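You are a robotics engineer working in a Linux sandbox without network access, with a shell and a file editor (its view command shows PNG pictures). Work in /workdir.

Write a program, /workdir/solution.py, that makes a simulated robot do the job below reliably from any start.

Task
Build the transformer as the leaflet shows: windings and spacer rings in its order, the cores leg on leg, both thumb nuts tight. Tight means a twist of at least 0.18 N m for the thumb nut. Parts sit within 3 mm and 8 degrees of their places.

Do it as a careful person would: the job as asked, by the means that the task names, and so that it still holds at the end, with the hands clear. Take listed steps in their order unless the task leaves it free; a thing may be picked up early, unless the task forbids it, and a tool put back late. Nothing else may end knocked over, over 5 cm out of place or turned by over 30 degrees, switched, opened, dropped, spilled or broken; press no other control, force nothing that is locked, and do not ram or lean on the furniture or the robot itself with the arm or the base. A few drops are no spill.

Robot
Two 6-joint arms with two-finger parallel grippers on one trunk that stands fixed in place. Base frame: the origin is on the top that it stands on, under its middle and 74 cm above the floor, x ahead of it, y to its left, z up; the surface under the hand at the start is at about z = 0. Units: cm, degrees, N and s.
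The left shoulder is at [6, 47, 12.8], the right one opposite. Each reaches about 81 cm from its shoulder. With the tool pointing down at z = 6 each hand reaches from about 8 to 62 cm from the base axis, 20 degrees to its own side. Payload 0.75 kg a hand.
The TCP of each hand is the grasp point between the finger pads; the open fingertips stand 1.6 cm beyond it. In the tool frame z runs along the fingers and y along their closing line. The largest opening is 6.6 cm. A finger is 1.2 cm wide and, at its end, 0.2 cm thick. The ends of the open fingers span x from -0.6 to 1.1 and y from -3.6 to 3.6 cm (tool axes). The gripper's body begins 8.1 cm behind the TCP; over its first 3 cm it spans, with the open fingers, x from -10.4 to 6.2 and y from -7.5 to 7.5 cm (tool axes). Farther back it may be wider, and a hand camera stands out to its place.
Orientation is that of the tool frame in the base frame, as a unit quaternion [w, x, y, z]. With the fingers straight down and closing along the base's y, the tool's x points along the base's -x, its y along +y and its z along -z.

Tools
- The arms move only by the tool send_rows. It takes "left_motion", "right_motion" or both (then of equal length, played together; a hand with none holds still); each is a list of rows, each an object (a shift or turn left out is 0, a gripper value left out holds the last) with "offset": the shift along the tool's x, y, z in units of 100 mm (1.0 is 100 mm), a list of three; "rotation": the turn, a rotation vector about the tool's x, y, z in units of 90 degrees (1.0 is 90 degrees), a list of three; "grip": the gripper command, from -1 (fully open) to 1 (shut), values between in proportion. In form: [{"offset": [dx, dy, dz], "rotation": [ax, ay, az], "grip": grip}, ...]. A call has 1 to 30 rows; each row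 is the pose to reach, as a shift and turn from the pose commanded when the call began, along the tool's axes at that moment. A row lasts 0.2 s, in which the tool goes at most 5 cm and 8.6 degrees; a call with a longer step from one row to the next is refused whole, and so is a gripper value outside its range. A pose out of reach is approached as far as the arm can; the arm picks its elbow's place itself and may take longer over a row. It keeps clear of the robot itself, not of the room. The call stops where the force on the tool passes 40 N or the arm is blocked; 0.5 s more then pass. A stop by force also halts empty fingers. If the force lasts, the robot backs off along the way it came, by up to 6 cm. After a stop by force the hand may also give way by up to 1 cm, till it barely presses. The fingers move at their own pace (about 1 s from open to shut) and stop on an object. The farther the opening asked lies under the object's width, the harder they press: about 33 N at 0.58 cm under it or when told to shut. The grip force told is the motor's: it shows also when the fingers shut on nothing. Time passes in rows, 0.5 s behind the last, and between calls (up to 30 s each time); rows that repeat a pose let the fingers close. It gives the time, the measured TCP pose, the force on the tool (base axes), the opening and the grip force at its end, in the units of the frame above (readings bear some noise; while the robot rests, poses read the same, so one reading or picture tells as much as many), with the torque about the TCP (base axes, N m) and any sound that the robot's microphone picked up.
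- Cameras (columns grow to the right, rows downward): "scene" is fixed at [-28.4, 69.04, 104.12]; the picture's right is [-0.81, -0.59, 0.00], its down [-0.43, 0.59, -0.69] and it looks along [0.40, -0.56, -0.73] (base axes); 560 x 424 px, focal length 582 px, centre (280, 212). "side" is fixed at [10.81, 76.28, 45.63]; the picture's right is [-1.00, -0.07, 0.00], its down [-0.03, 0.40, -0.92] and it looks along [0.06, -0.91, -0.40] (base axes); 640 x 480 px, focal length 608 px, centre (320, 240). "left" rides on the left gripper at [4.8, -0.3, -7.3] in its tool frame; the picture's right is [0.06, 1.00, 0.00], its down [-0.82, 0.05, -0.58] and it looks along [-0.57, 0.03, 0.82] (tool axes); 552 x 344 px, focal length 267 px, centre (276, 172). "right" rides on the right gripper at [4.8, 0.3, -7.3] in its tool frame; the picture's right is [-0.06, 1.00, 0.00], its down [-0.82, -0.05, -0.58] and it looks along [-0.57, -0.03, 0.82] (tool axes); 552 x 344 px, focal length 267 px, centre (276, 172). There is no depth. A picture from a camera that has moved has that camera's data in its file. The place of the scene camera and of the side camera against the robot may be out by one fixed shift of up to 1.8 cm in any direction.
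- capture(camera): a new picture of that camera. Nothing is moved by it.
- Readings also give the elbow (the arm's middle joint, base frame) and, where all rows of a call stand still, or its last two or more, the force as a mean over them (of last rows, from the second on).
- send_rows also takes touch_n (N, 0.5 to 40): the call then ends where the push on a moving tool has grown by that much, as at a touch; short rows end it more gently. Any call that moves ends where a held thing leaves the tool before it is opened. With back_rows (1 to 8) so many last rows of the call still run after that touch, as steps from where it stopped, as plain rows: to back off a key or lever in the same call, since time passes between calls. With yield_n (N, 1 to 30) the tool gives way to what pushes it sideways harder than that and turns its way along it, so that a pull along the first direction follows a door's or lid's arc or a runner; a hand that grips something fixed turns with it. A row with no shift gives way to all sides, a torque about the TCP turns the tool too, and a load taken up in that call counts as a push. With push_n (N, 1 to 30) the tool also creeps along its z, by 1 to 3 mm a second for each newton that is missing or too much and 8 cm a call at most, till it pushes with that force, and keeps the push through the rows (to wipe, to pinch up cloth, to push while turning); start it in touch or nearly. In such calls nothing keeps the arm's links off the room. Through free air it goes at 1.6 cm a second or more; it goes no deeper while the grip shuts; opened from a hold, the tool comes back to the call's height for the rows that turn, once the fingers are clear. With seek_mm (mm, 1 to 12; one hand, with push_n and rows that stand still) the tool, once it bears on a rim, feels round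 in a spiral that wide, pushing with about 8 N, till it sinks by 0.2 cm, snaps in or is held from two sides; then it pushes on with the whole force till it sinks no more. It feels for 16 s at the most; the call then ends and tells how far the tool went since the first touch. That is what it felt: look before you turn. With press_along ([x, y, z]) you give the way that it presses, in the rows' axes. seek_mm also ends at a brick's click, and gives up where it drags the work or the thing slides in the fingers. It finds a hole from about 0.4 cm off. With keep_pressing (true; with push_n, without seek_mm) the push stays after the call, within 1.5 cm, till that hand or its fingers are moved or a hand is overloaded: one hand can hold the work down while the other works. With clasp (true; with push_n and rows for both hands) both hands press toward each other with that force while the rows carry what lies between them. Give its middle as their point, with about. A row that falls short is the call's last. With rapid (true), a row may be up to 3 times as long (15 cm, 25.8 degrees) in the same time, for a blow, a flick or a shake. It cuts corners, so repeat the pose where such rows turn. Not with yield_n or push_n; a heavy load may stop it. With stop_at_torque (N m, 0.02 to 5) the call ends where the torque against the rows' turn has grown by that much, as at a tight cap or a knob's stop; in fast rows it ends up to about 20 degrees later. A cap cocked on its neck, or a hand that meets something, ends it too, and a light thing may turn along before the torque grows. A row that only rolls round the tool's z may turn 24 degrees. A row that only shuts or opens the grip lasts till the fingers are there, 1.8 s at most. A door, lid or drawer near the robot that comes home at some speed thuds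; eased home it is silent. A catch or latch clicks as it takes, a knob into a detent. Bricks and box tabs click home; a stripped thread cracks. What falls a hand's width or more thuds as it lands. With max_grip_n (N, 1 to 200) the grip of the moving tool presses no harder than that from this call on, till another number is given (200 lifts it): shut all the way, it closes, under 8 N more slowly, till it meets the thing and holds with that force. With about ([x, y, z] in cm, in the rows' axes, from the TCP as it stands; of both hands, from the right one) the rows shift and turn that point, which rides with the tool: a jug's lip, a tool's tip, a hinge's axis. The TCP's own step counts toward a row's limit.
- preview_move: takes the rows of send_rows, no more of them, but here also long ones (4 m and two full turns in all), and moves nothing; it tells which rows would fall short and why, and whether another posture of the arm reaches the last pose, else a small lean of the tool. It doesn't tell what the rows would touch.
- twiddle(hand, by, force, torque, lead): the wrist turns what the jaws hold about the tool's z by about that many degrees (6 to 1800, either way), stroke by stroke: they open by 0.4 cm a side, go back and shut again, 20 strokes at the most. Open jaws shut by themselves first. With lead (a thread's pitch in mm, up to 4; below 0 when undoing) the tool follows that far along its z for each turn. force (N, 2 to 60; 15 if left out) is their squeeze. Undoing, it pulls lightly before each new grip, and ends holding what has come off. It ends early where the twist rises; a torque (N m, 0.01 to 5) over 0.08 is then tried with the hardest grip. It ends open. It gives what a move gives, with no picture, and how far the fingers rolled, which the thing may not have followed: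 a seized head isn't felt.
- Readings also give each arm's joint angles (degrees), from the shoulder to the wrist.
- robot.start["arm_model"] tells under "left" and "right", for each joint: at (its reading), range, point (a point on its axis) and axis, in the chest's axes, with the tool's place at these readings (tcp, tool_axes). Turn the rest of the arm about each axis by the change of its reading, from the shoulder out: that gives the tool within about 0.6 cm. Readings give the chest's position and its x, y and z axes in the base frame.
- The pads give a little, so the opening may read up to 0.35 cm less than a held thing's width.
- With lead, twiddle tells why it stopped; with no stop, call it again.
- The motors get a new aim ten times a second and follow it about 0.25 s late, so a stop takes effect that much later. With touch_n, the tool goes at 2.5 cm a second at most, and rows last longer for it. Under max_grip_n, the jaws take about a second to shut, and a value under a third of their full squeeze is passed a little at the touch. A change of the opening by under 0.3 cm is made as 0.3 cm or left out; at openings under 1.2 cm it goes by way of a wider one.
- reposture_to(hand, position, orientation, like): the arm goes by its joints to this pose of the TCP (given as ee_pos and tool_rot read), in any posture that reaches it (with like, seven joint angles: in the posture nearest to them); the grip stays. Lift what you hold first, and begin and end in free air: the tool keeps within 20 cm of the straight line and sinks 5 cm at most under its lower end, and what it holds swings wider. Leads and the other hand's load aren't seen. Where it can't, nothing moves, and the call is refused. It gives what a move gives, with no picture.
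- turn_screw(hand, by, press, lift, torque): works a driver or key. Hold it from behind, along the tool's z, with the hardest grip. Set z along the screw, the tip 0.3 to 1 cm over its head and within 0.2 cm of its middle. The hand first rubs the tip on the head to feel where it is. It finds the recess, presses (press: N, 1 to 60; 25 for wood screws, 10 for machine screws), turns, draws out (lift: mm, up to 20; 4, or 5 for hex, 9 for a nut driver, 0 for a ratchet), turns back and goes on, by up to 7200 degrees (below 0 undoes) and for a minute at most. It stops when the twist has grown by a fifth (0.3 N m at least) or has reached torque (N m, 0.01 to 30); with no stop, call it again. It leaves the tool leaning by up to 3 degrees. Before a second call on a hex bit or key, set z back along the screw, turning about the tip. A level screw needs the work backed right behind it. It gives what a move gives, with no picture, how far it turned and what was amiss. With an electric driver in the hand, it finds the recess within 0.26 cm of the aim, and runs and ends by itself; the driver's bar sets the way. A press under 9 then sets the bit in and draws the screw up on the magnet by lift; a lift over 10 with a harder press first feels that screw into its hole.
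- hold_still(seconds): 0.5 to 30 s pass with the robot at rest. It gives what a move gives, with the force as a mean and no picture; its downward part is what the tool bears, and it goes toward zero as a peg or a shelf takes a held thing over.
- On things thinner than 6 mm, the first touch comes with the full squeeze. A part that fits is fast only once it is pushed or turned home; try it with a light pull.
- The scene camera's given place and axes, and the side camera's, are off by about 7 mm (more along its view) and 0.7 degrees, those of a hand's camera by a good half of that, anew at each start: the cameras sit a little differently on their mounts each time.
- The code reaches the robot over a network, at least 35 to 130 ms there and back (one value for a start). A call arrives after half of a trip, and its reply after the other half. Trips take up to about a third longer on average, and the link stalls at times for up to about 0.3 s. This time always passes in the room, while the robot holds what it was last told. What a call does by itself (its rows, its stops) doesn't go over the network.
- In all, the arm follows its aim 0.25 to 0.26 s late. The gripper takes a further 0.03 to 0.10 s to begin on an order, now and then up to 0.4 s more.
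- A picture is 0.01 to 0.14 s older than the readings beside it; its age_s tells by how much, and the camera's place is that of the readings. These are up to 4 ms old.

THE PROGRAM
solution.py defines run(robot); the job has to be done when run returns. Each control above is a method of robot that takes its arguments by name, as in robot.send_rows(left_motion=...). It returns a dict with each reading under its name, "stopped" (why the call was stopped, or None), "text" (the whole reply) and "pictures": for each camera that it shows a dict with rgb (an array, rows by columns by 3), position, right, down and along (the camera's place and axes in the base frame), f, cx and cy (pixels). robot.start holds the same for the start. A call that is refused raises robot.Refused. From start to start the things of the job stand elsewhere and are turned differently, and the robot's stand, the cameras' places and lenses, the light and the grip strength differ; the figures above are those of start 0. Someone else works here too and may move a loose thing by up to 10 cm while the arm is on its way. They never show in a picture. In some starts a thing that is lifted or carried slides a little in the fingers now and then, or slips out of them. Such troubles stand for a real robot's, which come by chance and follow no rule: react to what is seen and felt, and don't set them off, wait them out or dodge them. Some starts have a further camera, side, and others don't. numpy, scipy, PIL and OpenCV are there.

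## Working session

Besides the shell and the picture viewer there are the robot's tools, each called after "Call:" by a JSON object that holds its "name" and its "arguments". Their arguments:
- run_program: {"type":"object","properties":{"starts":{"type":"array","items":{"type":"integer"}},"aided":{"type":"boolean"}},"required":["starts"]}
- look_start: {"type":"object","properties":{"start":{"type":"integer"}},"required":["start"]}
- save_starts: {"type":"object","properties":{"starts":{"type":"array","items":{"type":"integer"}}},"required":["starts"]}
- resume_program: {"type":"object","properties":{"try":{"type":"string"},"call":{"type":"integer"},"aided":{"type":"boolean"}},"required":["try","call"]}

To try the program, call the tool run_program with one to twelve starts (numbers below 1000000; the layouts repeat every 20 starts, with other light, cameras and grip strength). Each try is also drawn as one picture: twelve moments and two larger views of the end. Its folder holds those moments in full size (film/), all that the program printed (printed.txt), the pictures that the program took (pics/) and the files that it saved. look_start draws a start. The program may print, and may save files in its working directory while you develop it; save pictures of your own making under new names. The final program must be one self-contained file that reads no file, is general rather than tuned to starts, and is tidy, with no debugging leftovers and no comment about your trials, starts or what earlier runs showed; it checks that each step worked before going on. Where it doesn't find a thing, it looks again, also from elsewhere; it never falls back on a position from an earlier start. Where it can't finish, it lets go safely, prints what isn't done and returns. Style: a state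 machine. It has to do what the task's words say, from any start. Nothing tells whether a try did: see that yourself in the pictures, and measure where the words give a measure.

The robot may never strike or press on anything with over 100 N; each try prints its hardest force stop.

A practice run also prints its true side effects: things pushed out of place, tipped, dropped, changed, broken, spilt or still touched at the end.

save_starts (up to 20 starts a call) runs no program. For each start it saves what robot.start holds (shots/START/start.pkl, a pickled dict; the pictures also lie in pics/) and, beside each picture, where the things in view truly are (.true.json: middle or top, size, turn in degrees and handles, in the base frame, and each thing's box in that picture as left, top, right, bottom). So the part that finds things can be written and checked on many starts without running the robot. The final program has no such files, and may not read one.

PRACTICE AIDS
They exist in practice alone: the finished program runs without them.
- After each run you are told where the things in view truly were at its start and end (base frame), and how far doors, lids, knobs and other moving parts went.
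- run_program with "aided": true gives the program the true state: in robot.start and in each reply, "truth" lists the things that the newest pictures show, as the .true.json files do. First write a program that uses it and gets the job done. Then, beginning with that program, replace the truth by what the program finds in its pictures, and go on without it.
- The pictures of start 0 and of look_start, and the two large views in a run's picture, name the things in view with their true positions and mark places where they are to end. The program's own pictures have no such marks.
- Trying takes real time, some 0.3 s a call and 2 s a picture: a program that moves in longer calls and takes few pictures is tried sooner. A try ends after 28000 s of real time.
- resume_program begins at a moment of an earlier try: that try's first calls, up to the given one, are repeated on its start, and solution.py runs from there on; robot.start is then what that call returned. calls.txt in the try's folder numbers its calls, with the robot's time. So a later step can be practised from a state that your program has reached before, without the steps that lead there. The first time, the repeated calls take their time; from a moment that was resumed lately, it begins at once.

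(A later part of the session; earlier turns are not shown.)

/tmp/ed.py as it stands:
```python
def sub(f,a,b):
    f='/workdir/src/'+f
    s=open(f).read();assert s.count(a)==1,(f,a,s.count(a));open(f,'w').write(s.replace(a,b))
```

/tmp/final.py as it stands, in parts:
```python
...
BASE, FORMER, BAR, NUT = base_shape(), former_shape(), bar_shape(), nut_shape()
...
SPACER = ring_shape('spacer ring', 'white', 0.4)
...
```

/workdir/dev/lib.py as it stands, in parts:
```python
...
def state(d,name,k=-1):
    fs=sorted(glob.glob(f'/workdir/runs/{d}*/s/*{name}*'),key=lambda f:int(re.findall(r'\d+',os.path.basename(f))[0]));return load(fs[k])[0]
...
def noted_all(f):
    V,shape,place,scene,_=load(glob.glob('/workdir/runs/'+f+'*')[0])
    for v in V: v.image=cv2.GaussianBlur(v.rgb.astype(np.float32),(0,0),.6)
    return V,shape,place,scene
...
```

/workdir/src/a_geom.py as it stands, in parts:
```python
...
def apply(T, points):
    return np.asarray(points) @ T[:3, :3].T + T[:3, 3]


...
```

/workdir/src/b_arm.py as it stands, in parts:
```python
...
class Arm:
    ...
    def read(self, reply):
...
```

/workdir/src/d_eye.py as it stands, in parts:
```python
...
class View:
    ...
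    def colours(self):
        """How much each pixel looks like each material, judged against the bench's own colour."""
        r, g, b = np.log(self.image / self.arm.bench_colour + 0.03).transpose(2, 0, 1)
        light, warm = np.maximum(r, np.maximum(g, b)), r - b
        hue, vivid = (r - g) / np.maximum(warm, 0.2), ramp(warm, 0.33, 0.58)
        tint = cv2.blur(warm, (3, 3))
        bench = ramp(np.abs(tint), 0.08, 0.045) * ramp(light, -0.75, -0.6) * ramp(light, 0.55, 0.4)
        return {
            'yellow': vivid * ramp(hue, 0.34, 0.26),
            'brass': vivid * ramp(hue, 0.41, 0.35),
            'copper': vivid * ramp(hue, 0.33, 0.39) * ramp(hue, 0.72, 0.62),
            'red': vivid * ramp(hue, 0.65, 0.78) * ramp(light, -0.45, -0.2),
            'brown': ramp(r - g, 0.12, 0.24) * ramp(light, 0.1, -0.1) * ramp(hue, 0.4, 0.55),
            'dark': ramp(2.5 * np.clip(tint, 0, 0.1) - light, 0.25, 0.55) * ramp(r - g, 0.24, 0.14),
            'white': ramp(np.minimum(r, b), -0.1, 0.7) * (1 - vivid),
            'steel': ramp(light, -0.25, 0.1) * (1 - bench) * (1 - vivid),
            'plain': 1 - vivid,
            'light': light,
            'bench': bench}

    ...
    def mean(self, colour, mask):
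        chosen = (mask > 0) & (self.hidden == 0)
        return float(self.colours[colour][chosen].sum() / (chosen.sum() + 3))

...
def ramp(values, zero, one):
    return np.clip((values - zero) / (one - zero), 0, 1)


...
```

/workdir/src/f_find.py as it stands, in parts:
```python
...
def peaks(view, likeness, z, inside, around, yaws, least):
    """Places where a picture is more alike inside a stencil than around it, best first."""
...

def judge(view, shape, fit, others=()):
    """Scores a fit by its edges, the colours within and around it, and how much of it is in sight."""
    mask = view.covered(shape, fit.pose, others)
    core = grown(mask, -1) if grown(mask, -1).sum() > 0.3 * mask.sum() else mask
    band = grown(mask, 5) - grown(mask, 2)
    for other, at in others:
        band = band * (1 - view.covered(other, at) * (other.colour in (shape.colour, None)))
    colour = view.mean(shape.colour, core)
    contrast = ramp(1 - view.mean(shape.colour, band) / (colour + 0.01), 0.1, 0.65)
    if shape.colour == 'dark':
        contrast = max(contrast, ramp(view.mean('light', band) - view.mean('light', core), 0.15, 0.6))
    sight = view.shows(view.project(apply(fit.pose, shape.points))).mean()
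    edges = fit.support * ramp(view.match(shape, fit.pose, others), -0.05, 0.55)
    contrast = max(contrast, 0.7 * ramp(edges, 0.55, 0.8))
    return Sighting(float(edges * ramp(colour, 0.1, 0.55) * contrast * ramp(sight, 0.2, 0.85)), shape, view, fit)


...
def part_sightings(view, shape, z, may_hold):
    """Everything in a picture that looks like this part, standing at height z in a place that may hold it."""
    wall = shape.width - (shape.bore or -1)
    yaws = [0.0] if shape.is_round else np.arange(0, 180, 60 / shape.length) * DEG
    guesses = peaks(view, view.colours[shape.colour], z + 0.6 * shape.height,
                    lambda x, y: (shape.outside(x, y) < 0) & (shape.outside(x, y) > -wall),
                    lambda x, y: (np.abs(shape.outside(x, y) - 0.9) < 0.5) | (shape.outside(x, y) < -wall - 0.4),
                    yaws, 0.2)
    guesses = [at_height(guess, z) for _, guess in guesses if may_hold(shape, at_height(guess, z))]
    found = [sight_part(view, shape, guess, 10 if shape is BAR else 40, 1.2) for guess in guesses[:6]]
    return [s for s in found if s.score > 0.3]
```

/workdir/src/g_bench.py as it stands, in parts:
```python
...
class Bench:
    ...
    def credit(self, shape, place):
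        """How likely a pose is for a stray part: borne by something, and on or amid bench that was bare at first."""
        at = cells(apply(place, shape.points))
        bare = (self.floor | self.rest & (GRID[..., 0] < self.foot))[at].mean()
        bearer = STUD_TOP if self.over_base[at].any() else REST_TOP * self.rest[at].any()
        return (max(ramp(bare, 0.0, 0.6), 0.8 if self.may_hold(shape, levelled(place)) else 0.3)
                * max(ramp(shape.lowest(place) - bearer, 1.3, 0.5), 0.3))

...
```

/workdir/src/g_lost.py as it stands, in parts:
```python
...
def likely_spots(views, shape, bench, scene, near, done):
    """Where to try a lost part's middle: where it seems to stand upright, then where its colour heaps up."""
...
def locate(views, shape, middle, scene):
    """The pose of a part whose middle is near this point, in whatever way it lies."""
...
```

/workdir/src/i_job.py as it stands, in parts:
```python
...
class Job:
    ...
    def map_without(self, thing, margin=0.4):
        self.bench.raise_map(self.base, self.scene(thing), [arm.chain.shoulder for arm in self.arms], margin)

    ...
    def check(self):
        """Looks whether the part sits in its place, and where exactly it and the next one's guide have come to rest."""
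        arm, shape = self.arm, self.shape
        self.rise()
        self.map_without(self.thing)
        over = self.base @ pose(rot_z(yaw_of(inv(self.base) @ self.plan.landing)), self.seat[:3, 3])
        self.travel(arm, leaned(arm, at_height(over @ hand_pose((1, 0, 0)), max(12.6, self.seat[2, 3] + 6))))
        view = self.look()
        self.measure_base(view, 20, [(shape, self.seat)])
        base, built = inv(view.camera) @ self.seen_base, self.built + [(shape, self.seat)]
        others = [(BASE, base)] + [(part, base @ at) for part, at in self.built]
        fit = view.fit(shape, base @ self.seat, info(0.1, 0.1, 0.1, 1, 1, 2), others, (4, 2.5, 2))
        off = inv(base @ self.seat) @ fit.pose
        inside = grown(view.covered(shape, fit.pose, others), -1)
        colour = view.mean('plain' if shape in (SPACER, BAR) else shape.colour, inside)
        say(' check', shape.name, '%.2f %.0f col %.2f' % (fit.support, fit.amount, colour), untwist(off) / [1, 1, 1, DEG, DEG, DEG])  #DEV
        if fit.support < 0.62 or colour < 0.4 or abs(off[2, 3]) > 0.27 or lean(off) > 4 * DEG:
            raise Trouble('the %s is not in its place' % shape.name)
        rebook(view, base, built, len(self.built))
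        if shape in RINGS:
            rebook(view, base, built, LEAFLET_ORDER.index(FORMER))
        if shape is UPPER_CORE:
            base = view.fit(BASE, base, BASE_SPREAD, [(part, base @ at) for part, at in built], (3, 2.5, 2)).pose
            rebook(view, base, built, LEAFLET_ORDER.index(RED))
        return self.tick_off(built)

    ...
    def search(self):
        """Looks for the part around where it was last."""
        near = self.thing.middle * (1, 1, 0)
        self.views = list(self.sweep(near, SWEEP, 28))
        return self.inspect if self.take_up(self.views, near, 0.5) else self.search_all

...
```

View /tmp/a.png

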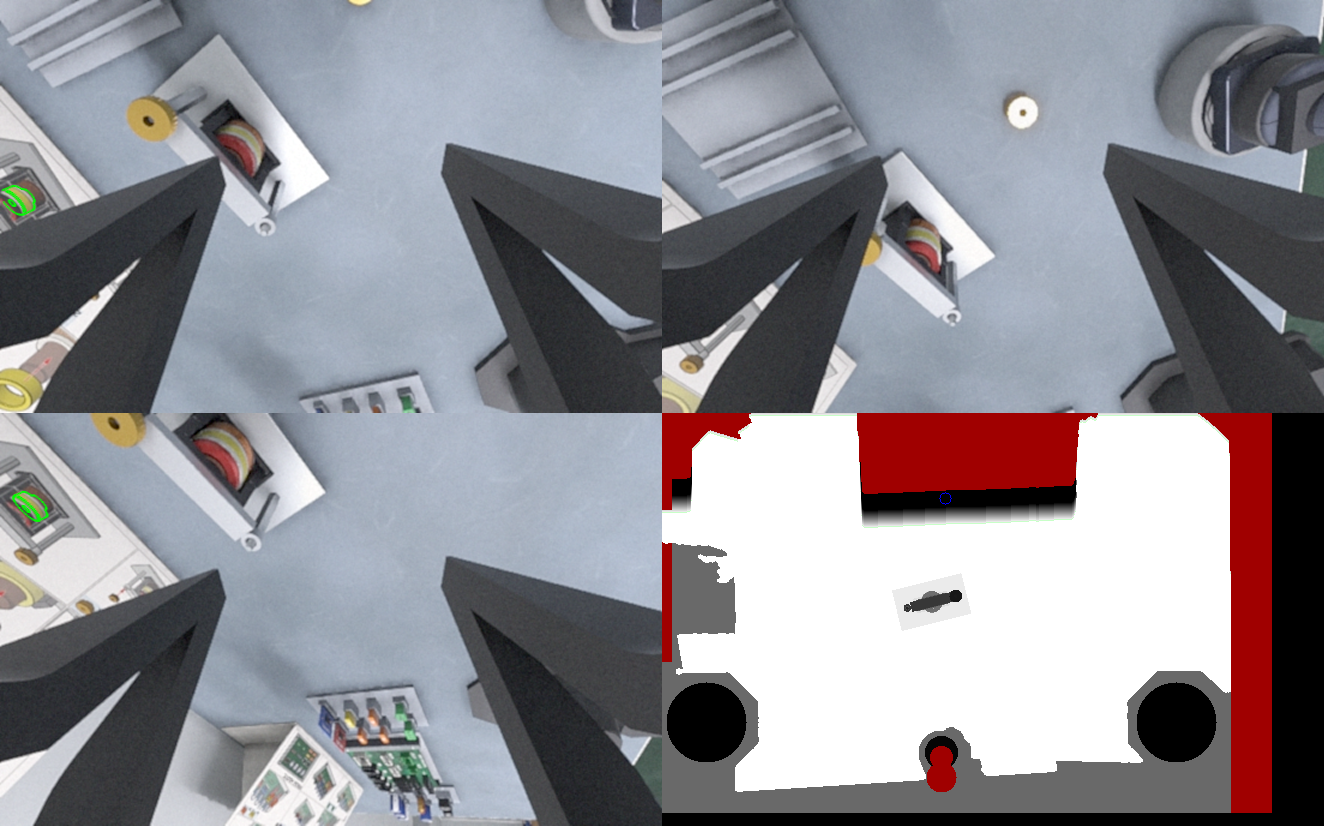

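```bash
cd /workdir && export OMP_NUM_THREADS=1 && python3 - <<'EOF'
exec(open('/tmp/ed.py').read())
sub('d_eye.py','''        return {
            'yellow': vivid * ramp(hue, 0.34, 0.26),
            'brass': vivid * ramp(hue, 0.41, 0.35),
''','''        brass = vivid * ramp(hue, 0.41, 0.35)
        return {
            'yellow': vivid * ramp(hue, 0.34, 0.26),
            'brass': brass,
            'brass or glare': np.maximum(brass, 0.5 * ramp(self.image[..., :2].min(2), 200, 225)),
''')
sub('f_find.py','''    colour = view.mean(shape.colour, core)
''','''    colour = view.mean(looks(shape), core)
''')
sub('f_find.py','''peaks(view, view.colours[shape.colour], z''','''peaks(view, view.colours[looks(shape)], z''')
sub('f_find.py','''def judge(view''','''def looks(shape):
    """The colour in which a part may show: a nut's flat top can mirror the lamp."""
    return 'brass or glare' if shape is NUT else shape.colour


def judge(view''')
sub('i_job.py',"(SPACER, BAR) else shape.colour, inside)","(SPACER, BAR) else looks(shape), inside)")
EOF
cat > /tmp/t6.py <<'EOF'
__name__='x'
exec(open('/workdir/dev/tplan.py').read())
say=lambda *a:None
new=looks
for f in sorted(glob.glob('/workdir/runs/03*/n/*search.all')):
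    V,shape,place,scene=noted_all(f[len('/workdir/runs/'):])
    if shape is not NUT: continue
    job=state(f.split('/')[3],'search',0);job.map_without(job.thing)
    for looks in (lambda s:s.colour,new):
        out=[]
        for spot in likely_spots(V,shape,job.bench,scene,job.thing.middle,[apply(p,o.middle) for o,p in scene if o is NUT])[:5]:
            L=locate(V,shape,spot,scene)
            out.append('%s %.2f'%(spot[:2].round(0),L.score*(job.bench.credit(shape,L.place) if L.score else 0)))
        print(f[14:],out)
EOF
python3 /tmp/t6.py; ls dev/*.py | tr '\n' ' '; ls runs/016_start0
```

```text
032_start89/n/088_search.all ['[ 45. -26.] 0.85', '[43. -6.] 0.13']
032_start89/n/088_search.all ['[ 45. -26.] 0.85', '[43. -6.] 0.13']
033_start100/n/114_search.all ['[37. -3.] 0.00', '[30.  2.] 0.00', '[52. -1.] 0.04']
033_start100/n/114_search.all ['[17. -5.] 0.58', '[37. -3.] 0.00', '[30.  2.] 0.00', '[52. -1.] 0.04']
033_start100/n/115_search.all ['[17. -5.] 0.00', '[36. 46.] 0.12', '[ 51. -13.] 0.19', '[ 33. -10.] 0.00', '[50. -0.] 0.05']
033_start100/n/115_search.all ['[17. -5.] 0.82', '[36. 46.] 0.12', '[ 51. -13.] 0.19', '[ 33. -10.] 0.00', '[50. -0.] 0.05']
033_start100/n/116_search.all ['[37. -3.] 0.00', '[30.  2.] 0.00', '[52. -1.] 0.12']
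033_start100/n/116_search.all ['[17. -5.] 0.76', '[37. -3.] 0.00', '[30.  2.] 0.00', '[52. -1.] 0.12']
033_start100/n/117_search.all ['[17. -5.] 0.54', '[34. -5.] 0.00', '[67. 15.] 0.01', '[36. 46.] 0.00', '[ 51. -11.] 0.00']
033_start100/n/117_search.all ['[17. -5.] 0.89', '[34. -5.] 0.00', '[67. 15.] 0.01', '[36. 46.] 0.00', '[ 51. -11.] 0.00']
033_start113/n/092_search.all ['[ 44. -37.] 0.85', '[ 57. -21.] 0.10', '[ 55. -30.] 0.15']
033_start113/n/092_search.all ['[ 44. -37.] 0.85', '[ 57. -21.] 0.10', '[ 55. -30.] 0.15']
033_start82/n/086_search.all ['[ 19. -40.] 0.97', '[34. -6.] 0.95']
033_start82/n/086_search.all ['[ 19. -40.] 0.97', '[34. -6.] 0.95']
033_start86/n/094_search.all ['[21.  1.] 0.95', '[28.  6.] 0.00', '[ 48. -14.] 0.18']
033_start86/n/094_search.all ['[21.  1.] 0.95', '[28.  6.] 0.00', '[ 48. -14.] 0.18']
dev/aims.py dev/an1.py dev/base.py dev/data.py dev/exp_tight.py dev/fing.py dev/geo.py dev/kerr.py dev/kfit.py dev/kin.py dev/lib.py dev/lint.py dev/mont.py dev/mot.py dev/plays.py dev/plot.py dev/shapes.py dev/show.py dev/show2.py dev/stop_after_stock.py dev/tlost.py dev/tplan.py dev/trk.py dev/zoom.py calls.txt
film.png
log.pkl
log.txt
printed.txt
solution.py
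```

```bash
cd /workdir && ls && wc -l src/*.py && df -h . | tail -1
```

```text
build.py
dev
pics
runs
shots
solution.py
src
src_bak3
src_bak4
src_bak5
src_bak6
src_bak7
start0
   127 src/a_geom.py
   291 src/b_arm.py
   199 src/c_shapes.py
   244 src/d_eye.py
    58 src/e_calib.py
   161 src/f_find.py
   189 src/g_bench.py
   120 src/g_lost.py
   335 src/h_plan.py
   752 src/i_job.py
    76 src/z_dev.py
  2552 total
/dev/vda        252G  6.8G   75G   9% /
```

```bash
cd /workdir && cat build.py && cat dev/sumup && cat dev/lint.py
```

```text
import sys,glob,re,os
# usage: build.py [final] [extra file]
final='final' in sys.argv
out=''
for f in sorted(glob.glob('src/*.py')):
    if final and 'z_dev' in f: continue
    out+=open(f).read()
for f in sys.argv[1:]:
    if f.endswith('.pkl'): out+='\nRESUME=%r\n'%os.path.abspath(f)
    if f.endswith('.py'): out+='\n\n'+open(f).read()
if final: out=''.join(l for l in out.splitlines(True) if '#DEV' not in l)
out=out.replace('  #FINAL','') if final else ''.join(l for l in out.splitlines(True) if '#FINAL' not in l)
open('solution.py','w').write(out.rstrip()+'\n')
compile(out,'solution.py','exec');print(len(out.splitlines()),'lines')
#!/bin/bash
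for r in runs/$1_*; do b=$(basename $r); echo "=== $b $(grep -o 'base \[[^]]*\]' $r/log.txt | head -1) tight $(grep '^ tight' $r/log.txt | awk '{printf "%s ",$2}')"; 
awk '/^PLAN/{p=$2" "$3} /draw_back/{printf "db(%s) ",p} /TROUBLE/{printf "[%s] ",$0} /passed its limit|out of reach|leant/{printf "!! "} /inspect$/{printf "insp(%s) ",p} END{print ""}' $r/log.txt; done
import ast,sys,re,collections,builtins
src=open(sys.argv[1]).read();tree=ast.parse(src)
loads=collections.Counter(n.id for n in ast.walk(tree) if isinstance(n,ast.Name) and isinstance(n.ctx,ast.Load))
attrs=collections.Counter(n.attr for n in ast.walk(tree) if isinstance(n,ast.Attribute) and isinstance(n.ctx,ast.Load))
G=set()
for n in tree.body:
    if isinstance(n,(ast.FunctionDef,ast.ClassDef)): G.add(n.name)
    elif isinstance(n,ast.Assign): G|={m.id for t in n.targets for m in ast.walk(t) if isinstance(m,ast.Name)}
    elif isinstance(n,(ast.Import,ast.ImportFrom)): G|={a.asname or a.name for a in n.names}
print('unused globals',[g for g in G if not loads[g]])
print('unused attrs',{n.attr for n in ast.walk(tree) if isinstance(n,ast.Attribute) and isinstance(n.ctx,ast.Store) and not attrs[n.attr]})
for c in tree.body:
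    if isinstance(c,ast.ClassDef):
        for f in c.body:
            if isinstance(f,ast.FunctionDef) and not attrs[f.name] and not f.name.startswith('__'): print('unused method',c.name,f.name)
fs=[n for n in tree.body if isinstance(n,ast.FunctionDef)]+[f for c in tree.body if isinstance(c,ast.ClassDef) for f in c.body if isinstance(f,ast.FunctionDef)]
for f in fs:
    st={n.id for n in ast.walk(f) if isinstance(n,ast.Name) and isinstance(n.ctx,ast.Store)}|{a.arg for a in ast.walk(f) if isinstance(a,ast.arg)}|{n.name for n in ast.walk(f) if isinstance(n,ast.FunctionDef) and n is not f}|{n.name for n in ast.walk(f) if isinstance(n,ast.ExceptHandler)}
    ld={n.id for n in ast.walk(f) if isinstance(n,ast.Name) and isinstance(n.ctx,ast.Load)}
    u=st-ld-{'_','self'}
    if u: print('unused local',f.name,u)
    x=ld-st-G-set(dir(builtins))
    if x: print('UNDEFINED',f.name,x)
    sh=st&G
    if sh: print('shadows',f.name,sh)
W=int(sys.argv[2]) if len(sys.argv)>2 else 120
L=src.split('\n');print('long lines',sum(len(l)>W for l in L),max(map(len,L)))
print('blank runs',[i for i in range(len(L)-3) if not any(L[i:i+3])])
```

```bash
cd /workdir && cat src/a_geom.py src/b_arm.py
```

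```text
"""Builds the transformer of the leaflet.

The hand cameras survey the bench and calibrate both arms on the base. A state machine (Job)
then takes each part in the leaflet's order, lines it up by sight and touch, seats it and
checks it, and at last runs the thumb nuts down and tightens them. A part that slips or is
moved is looked for, stood upright if need be, and taken again.
"""
import collections
import copy
import functools
import itertools
import math

import cv2
import numpy as np
from scipy.spatial.transform import Rotation

DEG = math.pi / 180
DOWN = np.diag([-1.0, 1.0, -1.0])
UP = np.array([0.0, 0.0, 1.0])


# ---------------------------------------------------------------- rigid motions

def rot(v):
    angle = math.sqrt(v[0] ** 2 + v[1] ** 2 + v[2] ** 2)
    if angle < 1e-12:
        return np.eye(3)
    k = np.array([[0, -v[2], v[1]], [v[2], 0, -v[0]], [-v[1], v[0], 0]]) / angle
    return np.eye(3) + math.sin(angle) * k + (1 - math.cos(angle)) * k @ k


def rot_x(a):
    return rot([a, 0, 0])


def rot_y(a):
    return rot([0, a, 0])


def rot_z(a):
    return rot([0, 0, a])


def rotvec(R):
    return Rotation.from_matrix(R).as_rotvec()


def pose(R=None, p=(0, 0, 0)):
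    T = np.eye(4)
    if R is not None:
        T[:3, :3] = R
    T[:3, 3] = p
    return T


def inv(T):
    return pose(T[:3, :3].T, -T[:3, :3].T @ T[:3, 3])


def apply(T, points):
    return np.asarray(points) @ T[:3, :3].T + T[:3, 3]


def twist(x):
    return pose(rot(x[3:6]), x[:3])


def untwist(T):
    return np.r_[T[:3, 3], rotvec(T[:3, :3])]


def shifted(T, by):
    return pose(T[:3, :3], T[:3, 3] + by)


def at_height(T, z):
    return pose(T[:3, :3], (T[0, 3], T[1, 3], z))


def yaw_of(T):
    return math.atan2(-T[0, 1], T[1, 1])


def wrap(angle, period=2 * math.pi):
    return (angle + period / 2) % period - period / 2


def tilt_of(T):
    return math.acos(max(-1.0, min(1.0, T[2, 2])))


def lean(T):
    return min(tilt_of(T), math.pi - tilt_of(T))


def turned(T, R, point):
    """T, turned by R (outer axes) about one of its own points."""
    return pose(R @ T[:3, :3], apply(T, point) - R @ T[:3, :3] @ point)


def flat(v):
    return math.hypot(v[0], v[1])


def apart(A, B):
    return flat(A[:3, 3] - B[:3, 3])


def info(*sigmas):
    """Information matrix of a pose from three spreads in cm and three in degrees."""
    return np.diag((np.array(sigmas, float) * [1, 1, 1, DEG, DEG, DEG]) ** -2)


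def in_axes(information, R):
    both = np.kron(np.eye(2), R)
    return both.T @ information @ both


def hand_pose(p, yaw=0.0, pitch=0.0):
    return pose(rot_z(yaw) @ DOWN @ rot_y(pitch), p)


class Trouble(Exception):
    """A step did not work out; the state machine decides what to do about it."""


# ---------------------------------------------------------------- the arms

JOINTS = [0, 1, 3, 4, 5, 6]
UPPER, OFFSET, FORE, HAND = 30.0, 5.955, 30.0, 19.98
TIP_X, TIP_Z = 0.35, 1.65
TIPS = np.array([TIP_X, 0, TIP_Z])
SUBSETS = [np.array(s) for s in itertools.product((False, True), repeat=6)][1:]


class Chain:
    """Nominal kinematics of one arm."""

    def __init__(self, model, chest):
        self.sign = -np.sign(model['axis'][0][2])
        self.shoulder = np.array(model['point'][1]) + np.round(chest, 1)
        limits = np.array(model['range'])[JOINTS] * DEG
        self.low, self.high = limits[:, 0], limits[:, 1]
        wrist = [OFFSET, 0, UPPER + FORE]
        self.points = self.shoulder + np.array(
            [[0, 0, 0], [0, 0, 0], [OFFSET, 0, UPPER], wrist, wrist, wrist])
        self.axes = np.array([[0, 0, -self.sign], [0, 1, 0], [0, 1, 0],
                              [0, 0, -self.sign], [0, 1, 0], [0, 0, -self.sign]], float)

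    def links(self, q):
        R, t, points, axes = np.eye(3), np.zeros(3), [], []
        for point, axis, angle in zip(self.points, self.axes, q):
            points.append(R @ point + t)
            axes.append(R @ axis)
            turn = rot(axis * angle)
            t = t + R @ (point - turn @ point)
            R = R @ turn
        return pose(R, points[5] + HAND * R[:, 2]), np.array(points), np.array(axes)

    def forward(self, q):
        return self.links(q)[0]

    def jacobian(self, q, point):
        _, points, axes = self.links(q)
        return np.vstack([np.cross(axes, point - points).T, axes.T])

    def weights(self, q):
        """Rough gravity torque on each joint, N m."""
        T, points, axes = self.links(q)
        masses = [(points[1] + points[2]) / 2, (points[2] + points[4]) / 2, points[4] + 9 * T[:3, 2]]
        torque = np.zeros(6)
        for joint, first in ((1, 0), (2, 1), (3, 2), (4, 2)):
            arm = sum(m - points[joint] for m in masses[first:])
            torque[joint] = 0.09 * (arm[0] * axes[joint, 1] - arm[1] * axes[joint, 0])
        return torque

    def inverse(self, T):
        wrist = T[:3, 3] - HAND * T[:3, 2] - self.shoulder
        azimuth, radius = math.atan2(wrist[1], wrist[0]), flat(wrist)
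        upper, bend = math.hypot(OFFSET, UPPER), math.atan2(OFFSET, UPPER)
        cosine = (wrist @ wrist - upper ** 2 - FORE ** 2) / (2 * upper * FORE)
        elbow = math.acos(max(-1.0, min(1.0, cosine)))
        lift = (math.atan2(radius, wrist[2]) - bend
                - math.atan2(FORE * math.sin(elbow), upper + FORE * math.cos(elbow)))
        M = (rot_z(azimuth) @ rot_y(lift + elbow + bend)).T @ T[:3, :3]
        return np.array([-self.sign * azimuth, lift, elbow + bend,
                         -self.sign * math.atan2(M[1, 2], M[0, 2]),
                         math.acos(max(-1.0, min(1.0, M[2, 2]))),
                         -self.sign * math.atan2(M[2, 1], -M[2, 0])])

    def allows(self, q, elbow=30 * DEG, margin=8 * DEG):
        """Whether a posture keeps off the joints' limits, and the elbow off the wall on the right."""
        swung_out = (UPPER * math.sin(q[1]) + OFFSET * math.cos(q[1])) * -math.sin(q[0])
        return bool((q > self.low + margin).all() and (q < self.high - margin).all() and swung_out < 8 + 6 * self.sign
                    and elbow < q[2] < 160 * DEG and q[4] > 15 * DEG and abs(q[3]) < 80 * DEG)


def grip_for(opening):
    return float(np.clip(1 - opening / 3.3, -1, 1))


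class Arm:
    """One arm. Poses are true tool poses: the readings corrected by the calibration.

    A joint only follows once its command leads it by enough to beat its friction.
    That lead has a middle and a half width, which grow with the joint's load. What
    they differ from their usual values is learnt from every move.
    """

    LEAD = np.array([[0, 0.14], [0.6, 0.44], [0, 0.38], [0, 0.12], [0, 0.17], [0, 0.16]]) * DEG
    LEAD_PER_LOAD = np.array([[0, 0], [-0.16, 0.075], [0, 0], [0, 0], [-0.5, 0], [0, 0]]) * DEG
    LEAD_DOUBT = np.array([[0.2, 0.04], [0.33, 0.15], [0.3, 0.1], [0.3, 0.04], [0.2, 0.05], [0.3, 0.04]]) * DEG
    SCATTER = np.array([0.06, 0.15, 0.18, 0.1, 0.17, 0.13]) * DEG
    WIGGLE = np.array([0, 0, 0, 0, 0, 2]) * DEG

    def __init__(self, robot, side):
        self.robot, self.side = robot, side
        self.chain = Chain(robot.start['arm_model'][side], robot.start['chest position'])
        self.errors = np.zeros(13)
        self.learnt, self.doubt = np.zeros((6, 2)), self.LEAD_DOUBT[:, :, None] ** 2 * np.eye(2)
        self.read(robot.start)
        self.command, self.idle = self.reading.copy(), self.q.copy()
        self.finger_mount = self.bench_colour = None
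        self.blocked, self.failures = False, []

    def read(self, reply):
        w, x, y, z = reply[self.side + '_tool_rot']
        self.reply = reply  #DEV
        self.reading = pose(Rotation.from_quat([x, y, z, w]).as_matrix(), reply[self.side + '_ee_pos'])
        self.q = self.chain.inverse(self.reading)
        self.width = reply[self.side + '_width']
        self.push = reply[self.side + '_force'][2]
        self.twist = -float(self.reading[:3, 2] @ reply[self.side + '_ft_torque'])

    def correction(self, q):
        return self.errors[:6] + np.r_[0, self.errors[6:10], 0] * self.chain.weights(q)

    def true_pose(self, q):
        return self.chain.forward(q + self.correction(q))

    @property
    def tool(self):
        return self.true_pose(self.q)

    @property
    def mount(self):
        """The camera in the tool's frame."""
        return pose(p=TIPS) @ twist(np.r_[0, 0, self.errors[10:], 0]) @ pose(p=-TIPS) @ self.finger_mount

    def joints_for(self, T):
        q = self.chain.inverse(T)
        return q - self.correction(q)

    def reaches(self, T, **limits):
        return (self.chain.allows(self.chain.inverse(T), **{**limits, 'margin': 0})
                and self.chain.allows(self.joints_for(T), **limits))

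    def rows_to(self, targets):
        rows = []
        for T in targets:
            step = untwist(inv(self.command) @ T)
            rows.append({'offset': (step[:3] / 10).tolist(), 'rotation': (step[3:] / (90 * DEG)).tolist()})
        return rows

    def drive(self, targets, grip=None, **options):
        """Sends poses as rows; tells whether they ran to their end."""
        rows = self.rows_to(targets)
        if grip is not None:
            rows[0]['grip'] = grip
        reply = self.robot.send_rows(**{self.side + '_motion': rows}, **options)
        self.read(reply)
        lost = untwist(inv(targets[-1]) @ self.reading)
        cut = bool(reply['stopped']) or 'out of reach' in reply['text']
        astray = np.linalg.norm(lost[:3]) > 5 or np.linalg.norm(lost[3:]) > 10 * DEG
        self.command = targets[-1]
        self.blocked = cut or astray
        if self.blocked:
            self.command, self.idle = self.reading.copy(), self.q.copy()
        log_move(self, reply, cut, astray)  #DEV
        return not self.blocked

    def send(self, commands, **options):
        """Plays joint commands, split where a step would be too long for a row."""
        targets, last = [], self.command
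        for q in commands:
            T = self.chain.forward(q)
            step = untwist(inv(last) @ T)
            parts = max(1, math.ceil(np.linalg.norm(step[:3]) / 4.8), math.ceil(np.linalg.norm(step[3:]) / (8.3 * DEG)))
            targets += [last @ twist(step * k / parts) for k in range(1, parts + 1)]
            last = T
        return all(self.drive(targets[first:first + 30], **options) for first in range(0, len(targets), 30))

    def leads(self, q):
        return self.LEAD + self.LEAD_PER_LOAD * self.chain.weights(q)[:, None] + self.learnt

    def play(self, path, learn=True, **options):
        """Follows a path of joint angles: moving joints with the lead of their direction, the others idle."""
        before, commands, heading = self.q, [], np.zeros(6)
        reach = np.abs(np.array(path) - self.q).max(0)
        kept = math.exp(-reach[:5].max() / (60 * DEG))
        self.learnt[:, 0] *= kept
        self.doubt *= np.outer((kept, 1), (kept, 1))
        self.doubt[:, 0, 0] += (1 - kept ** 2) * self.LEAD_DOUBT[:, 0] ** 2
        start = self.q  #DEV
        for q in path:
            heading = np.where((reach > 0.03 * DEG) & (np.abs(q - before) > 1e-5), np.sign(q - before), heading)
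            middle, half = self.leads(q).T
            commands.append(np.where(heading == 0, self.idle, q + middle + heading * half))
            before = q
        if not self.send(commands + commands[-1:], **options):
            return False
        log_play(self, start, path, commands[-1], heading, learn)  #DEV
        self.idle = commands[-1] - 0.8 * heading * half
        for j in np.flatnonzero(heading) if learn else ():
            H = np.array([1, heading[j]])
            spread = H @ self.doubt[j] @ H + self.SCATTER[j] ** 2
            surprise = np.clip(path[-1][j] - self.q[j], -2.5 * spread ** 0.5, 2.5 * spread ** 0.5)
            gain = self.doubt[j] @ H / spread
            self.learnt[j] += gain * surprise
            self.doubt[j] -= np.outer(gain, H @ self.doubt[j])
            self.doubt[j] += np.diag((self.SCATTER[j] * np.array([0.25, 0.05])) ** 2)
        self.learnt[:, 1] = np.clip(self.learnt[:, 1], -2 * self.LEAD_DOUBT[:, 1], 2 * self.LEAD_DOUBT[:, 1])
        return True

    def line(self, start, goal, step, swing=7.5 * DEG):
        """Poses along a straight line; the wrist rolls the way that its range allows."""
        first, last = self.joints_for(start), self.joints_for(goal)
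        turn = yaw_of(goal) - yaw_of(start)
        rolled = self.chain.sign * ((last[5] - first[5]) - (last[0] - first[0]))
        turn = rolled + wrap(turn - rolled)
        tilt = rotvec((rot_z(turn) @ start[:3, :3]).T @ goal[:3, :3])
        way = goal[:3, 3] - start[:3, 3]
        count = max(1, math.ceil(np.linalg.norm(way) / step),
                    math.ceil((abs(turn) + np.linalg.norm(tilt)) / swing))
        return [pose(rot_z(turn * s) @ start[:3, :3] @ rot(tilt * s), start[:3, 3] + way * s)
                for s in np.arange(1, count + 1) / count]

    def move(self, *goals, step=3.0, **options):
        path = [self.joints_for(T) for start, goal in zip((self.tool,) + goals, goals)
                for T in self.line(start, goal, step)]
        if not self.play(path, **options):
            raise Trouble('the %s arm was stopped on its way' % self.side)

    def miss(self, goal, point, q=None):
        tool = self.true_pose(self.q if q is None else q)
        return np.r_[apply(goal, point) - apply(tool, point), rotvec(goal[:3, :3] @ tool[:3, :3].T)]

    def swung(self, q, point, z):
        """The joint angles q, with the shoulder alone swung till a point of the tool is at height z."""
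        q = q.copy()
        for _ in range(3):
            at = apply(self.true_pose(q), point)
            q[1] += (z - at[2]) / self.chain.jacobian(q, at)[2, 1]
        return q

    def settle(self, goal, point, side, height, tilt, yaw, tries, swing=False):
        """Brings a point of the tool onto its goal, each time with the joints that do it best.

        With swing, the shoulder stays: the others are set so that it alone can go the rest of the way.
        The wrist wiggles as well, since the motors ignore an aim that has hardly changed.
        """
        scale = 1 / np.array([side, side, height, tilt * DEG, tilt * DEG, yaw * DEG])
        moving, level = np.array([1, not swing, 1, 1, 1, 1]), apply(goal, point)[2]
        for attempt in range(tries + 1):
            q = self.swung(self.q, point, level) if swing else self.q
            error = self.miss(goal, point, q) * scale
            if max(flat(error), abs(error[2]), flat(error[3:]), abs(error[5])) < 1 + (attempt / tries) ** 2:
                return True
            if attempt == tries:
                return False
            J = self.chain.jacobian(q + self.correction(q), apply(self.true_pose(q), point)) * scale[:, None]
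            best, change = np.inf, np.zeros(6)
            for used in SUBSETS:
                A = J[:, used]
                dq = np.linalg.solve(A.T @ A + 1e-3 * np.eye(used.sum()), A.T @ error)
                cost = np.sum((error - A @ dq) ** 2) + np.sum((A * (moving * self.SCATTER)[used]) ** 2)
                if cost < best and moving[used].any():
                    best, change = cost, np.zeros(6)
                    change[used] = dq * moving[used]
            say('   s', error / scale / [1, 1, 1, DEG, DEG, DEG], change / DEG)  #DEV
            if np.abs(change[:5]).max() > 8 * DEG:
                raise Trouble('the %s arm is at the end of its reach' % self.side)
            q = self.q + change
            if swing and apply(self.true_pose(q), point)[2] < level + 0.15:
                q = self.swung(q, point, level + 0.5)
            if not self.play([q + self.WIGGLE, q]):
                raise Trouble('the %s arm was stopped while settling' % self.side)

    def dip(self, point, z):
        """Lowers a point of the tool to height z with the shoulder alone, unless it meets something first."""
        free, way = self.push, self.swung(self.q, point, z) - self.q
        moving = self.play([self.q + way * share for share in (0.3, 0.55, 0.8, 1)], learn=False)
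        for _ in range(3):
            if not moving or apply(self.tool, point)[2] < z + 0.06 or self.push > min(free + 4.5, 12):
                return
            say('   dip more', apply(self.tool, point)[2] - z, self.push)  #DEV
            way = self.swung(self.q, point, max(z, apply(self.tool, point)[2] - 0.2)) - self.q
            moving = self.send([self.chain.inverse(self.command) + way] * 2)
            self.idle += way * moving

    def roll(self, by, step, **options):
        """Rolls the wrist alone about the tool's z, in rows of step degrees; tells whether it got there."""
        count, each = math.ceil(abs(by) / (step * DEG)), min(30, 170 // step)
        targets = [self.command @ pose(rot_z(by * (k + 1) / count)) for k in range(count)]
        done = all(self.drive(targets[first:first + each], **options) for first in range(0, count, each))
        self.idle[5] = self.chain.inverse(self.command)[5]
        return done

    def grip(self, opening, force=None):
        """Sets the fingers to an opening in cm; the arm holds still."""
        self.drive([self.command] * 3, grip_for(opening), **({'max_grip_n': force} if force else {}))

    def look(self):
        picture = self.robot.capture(camera=self.side)['pictures'][self.side]
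        if self.finger_mount is None:
            self.finger_mount = inv(self.reading) @ camera_pose(picture)
        return View(picture, self)
```

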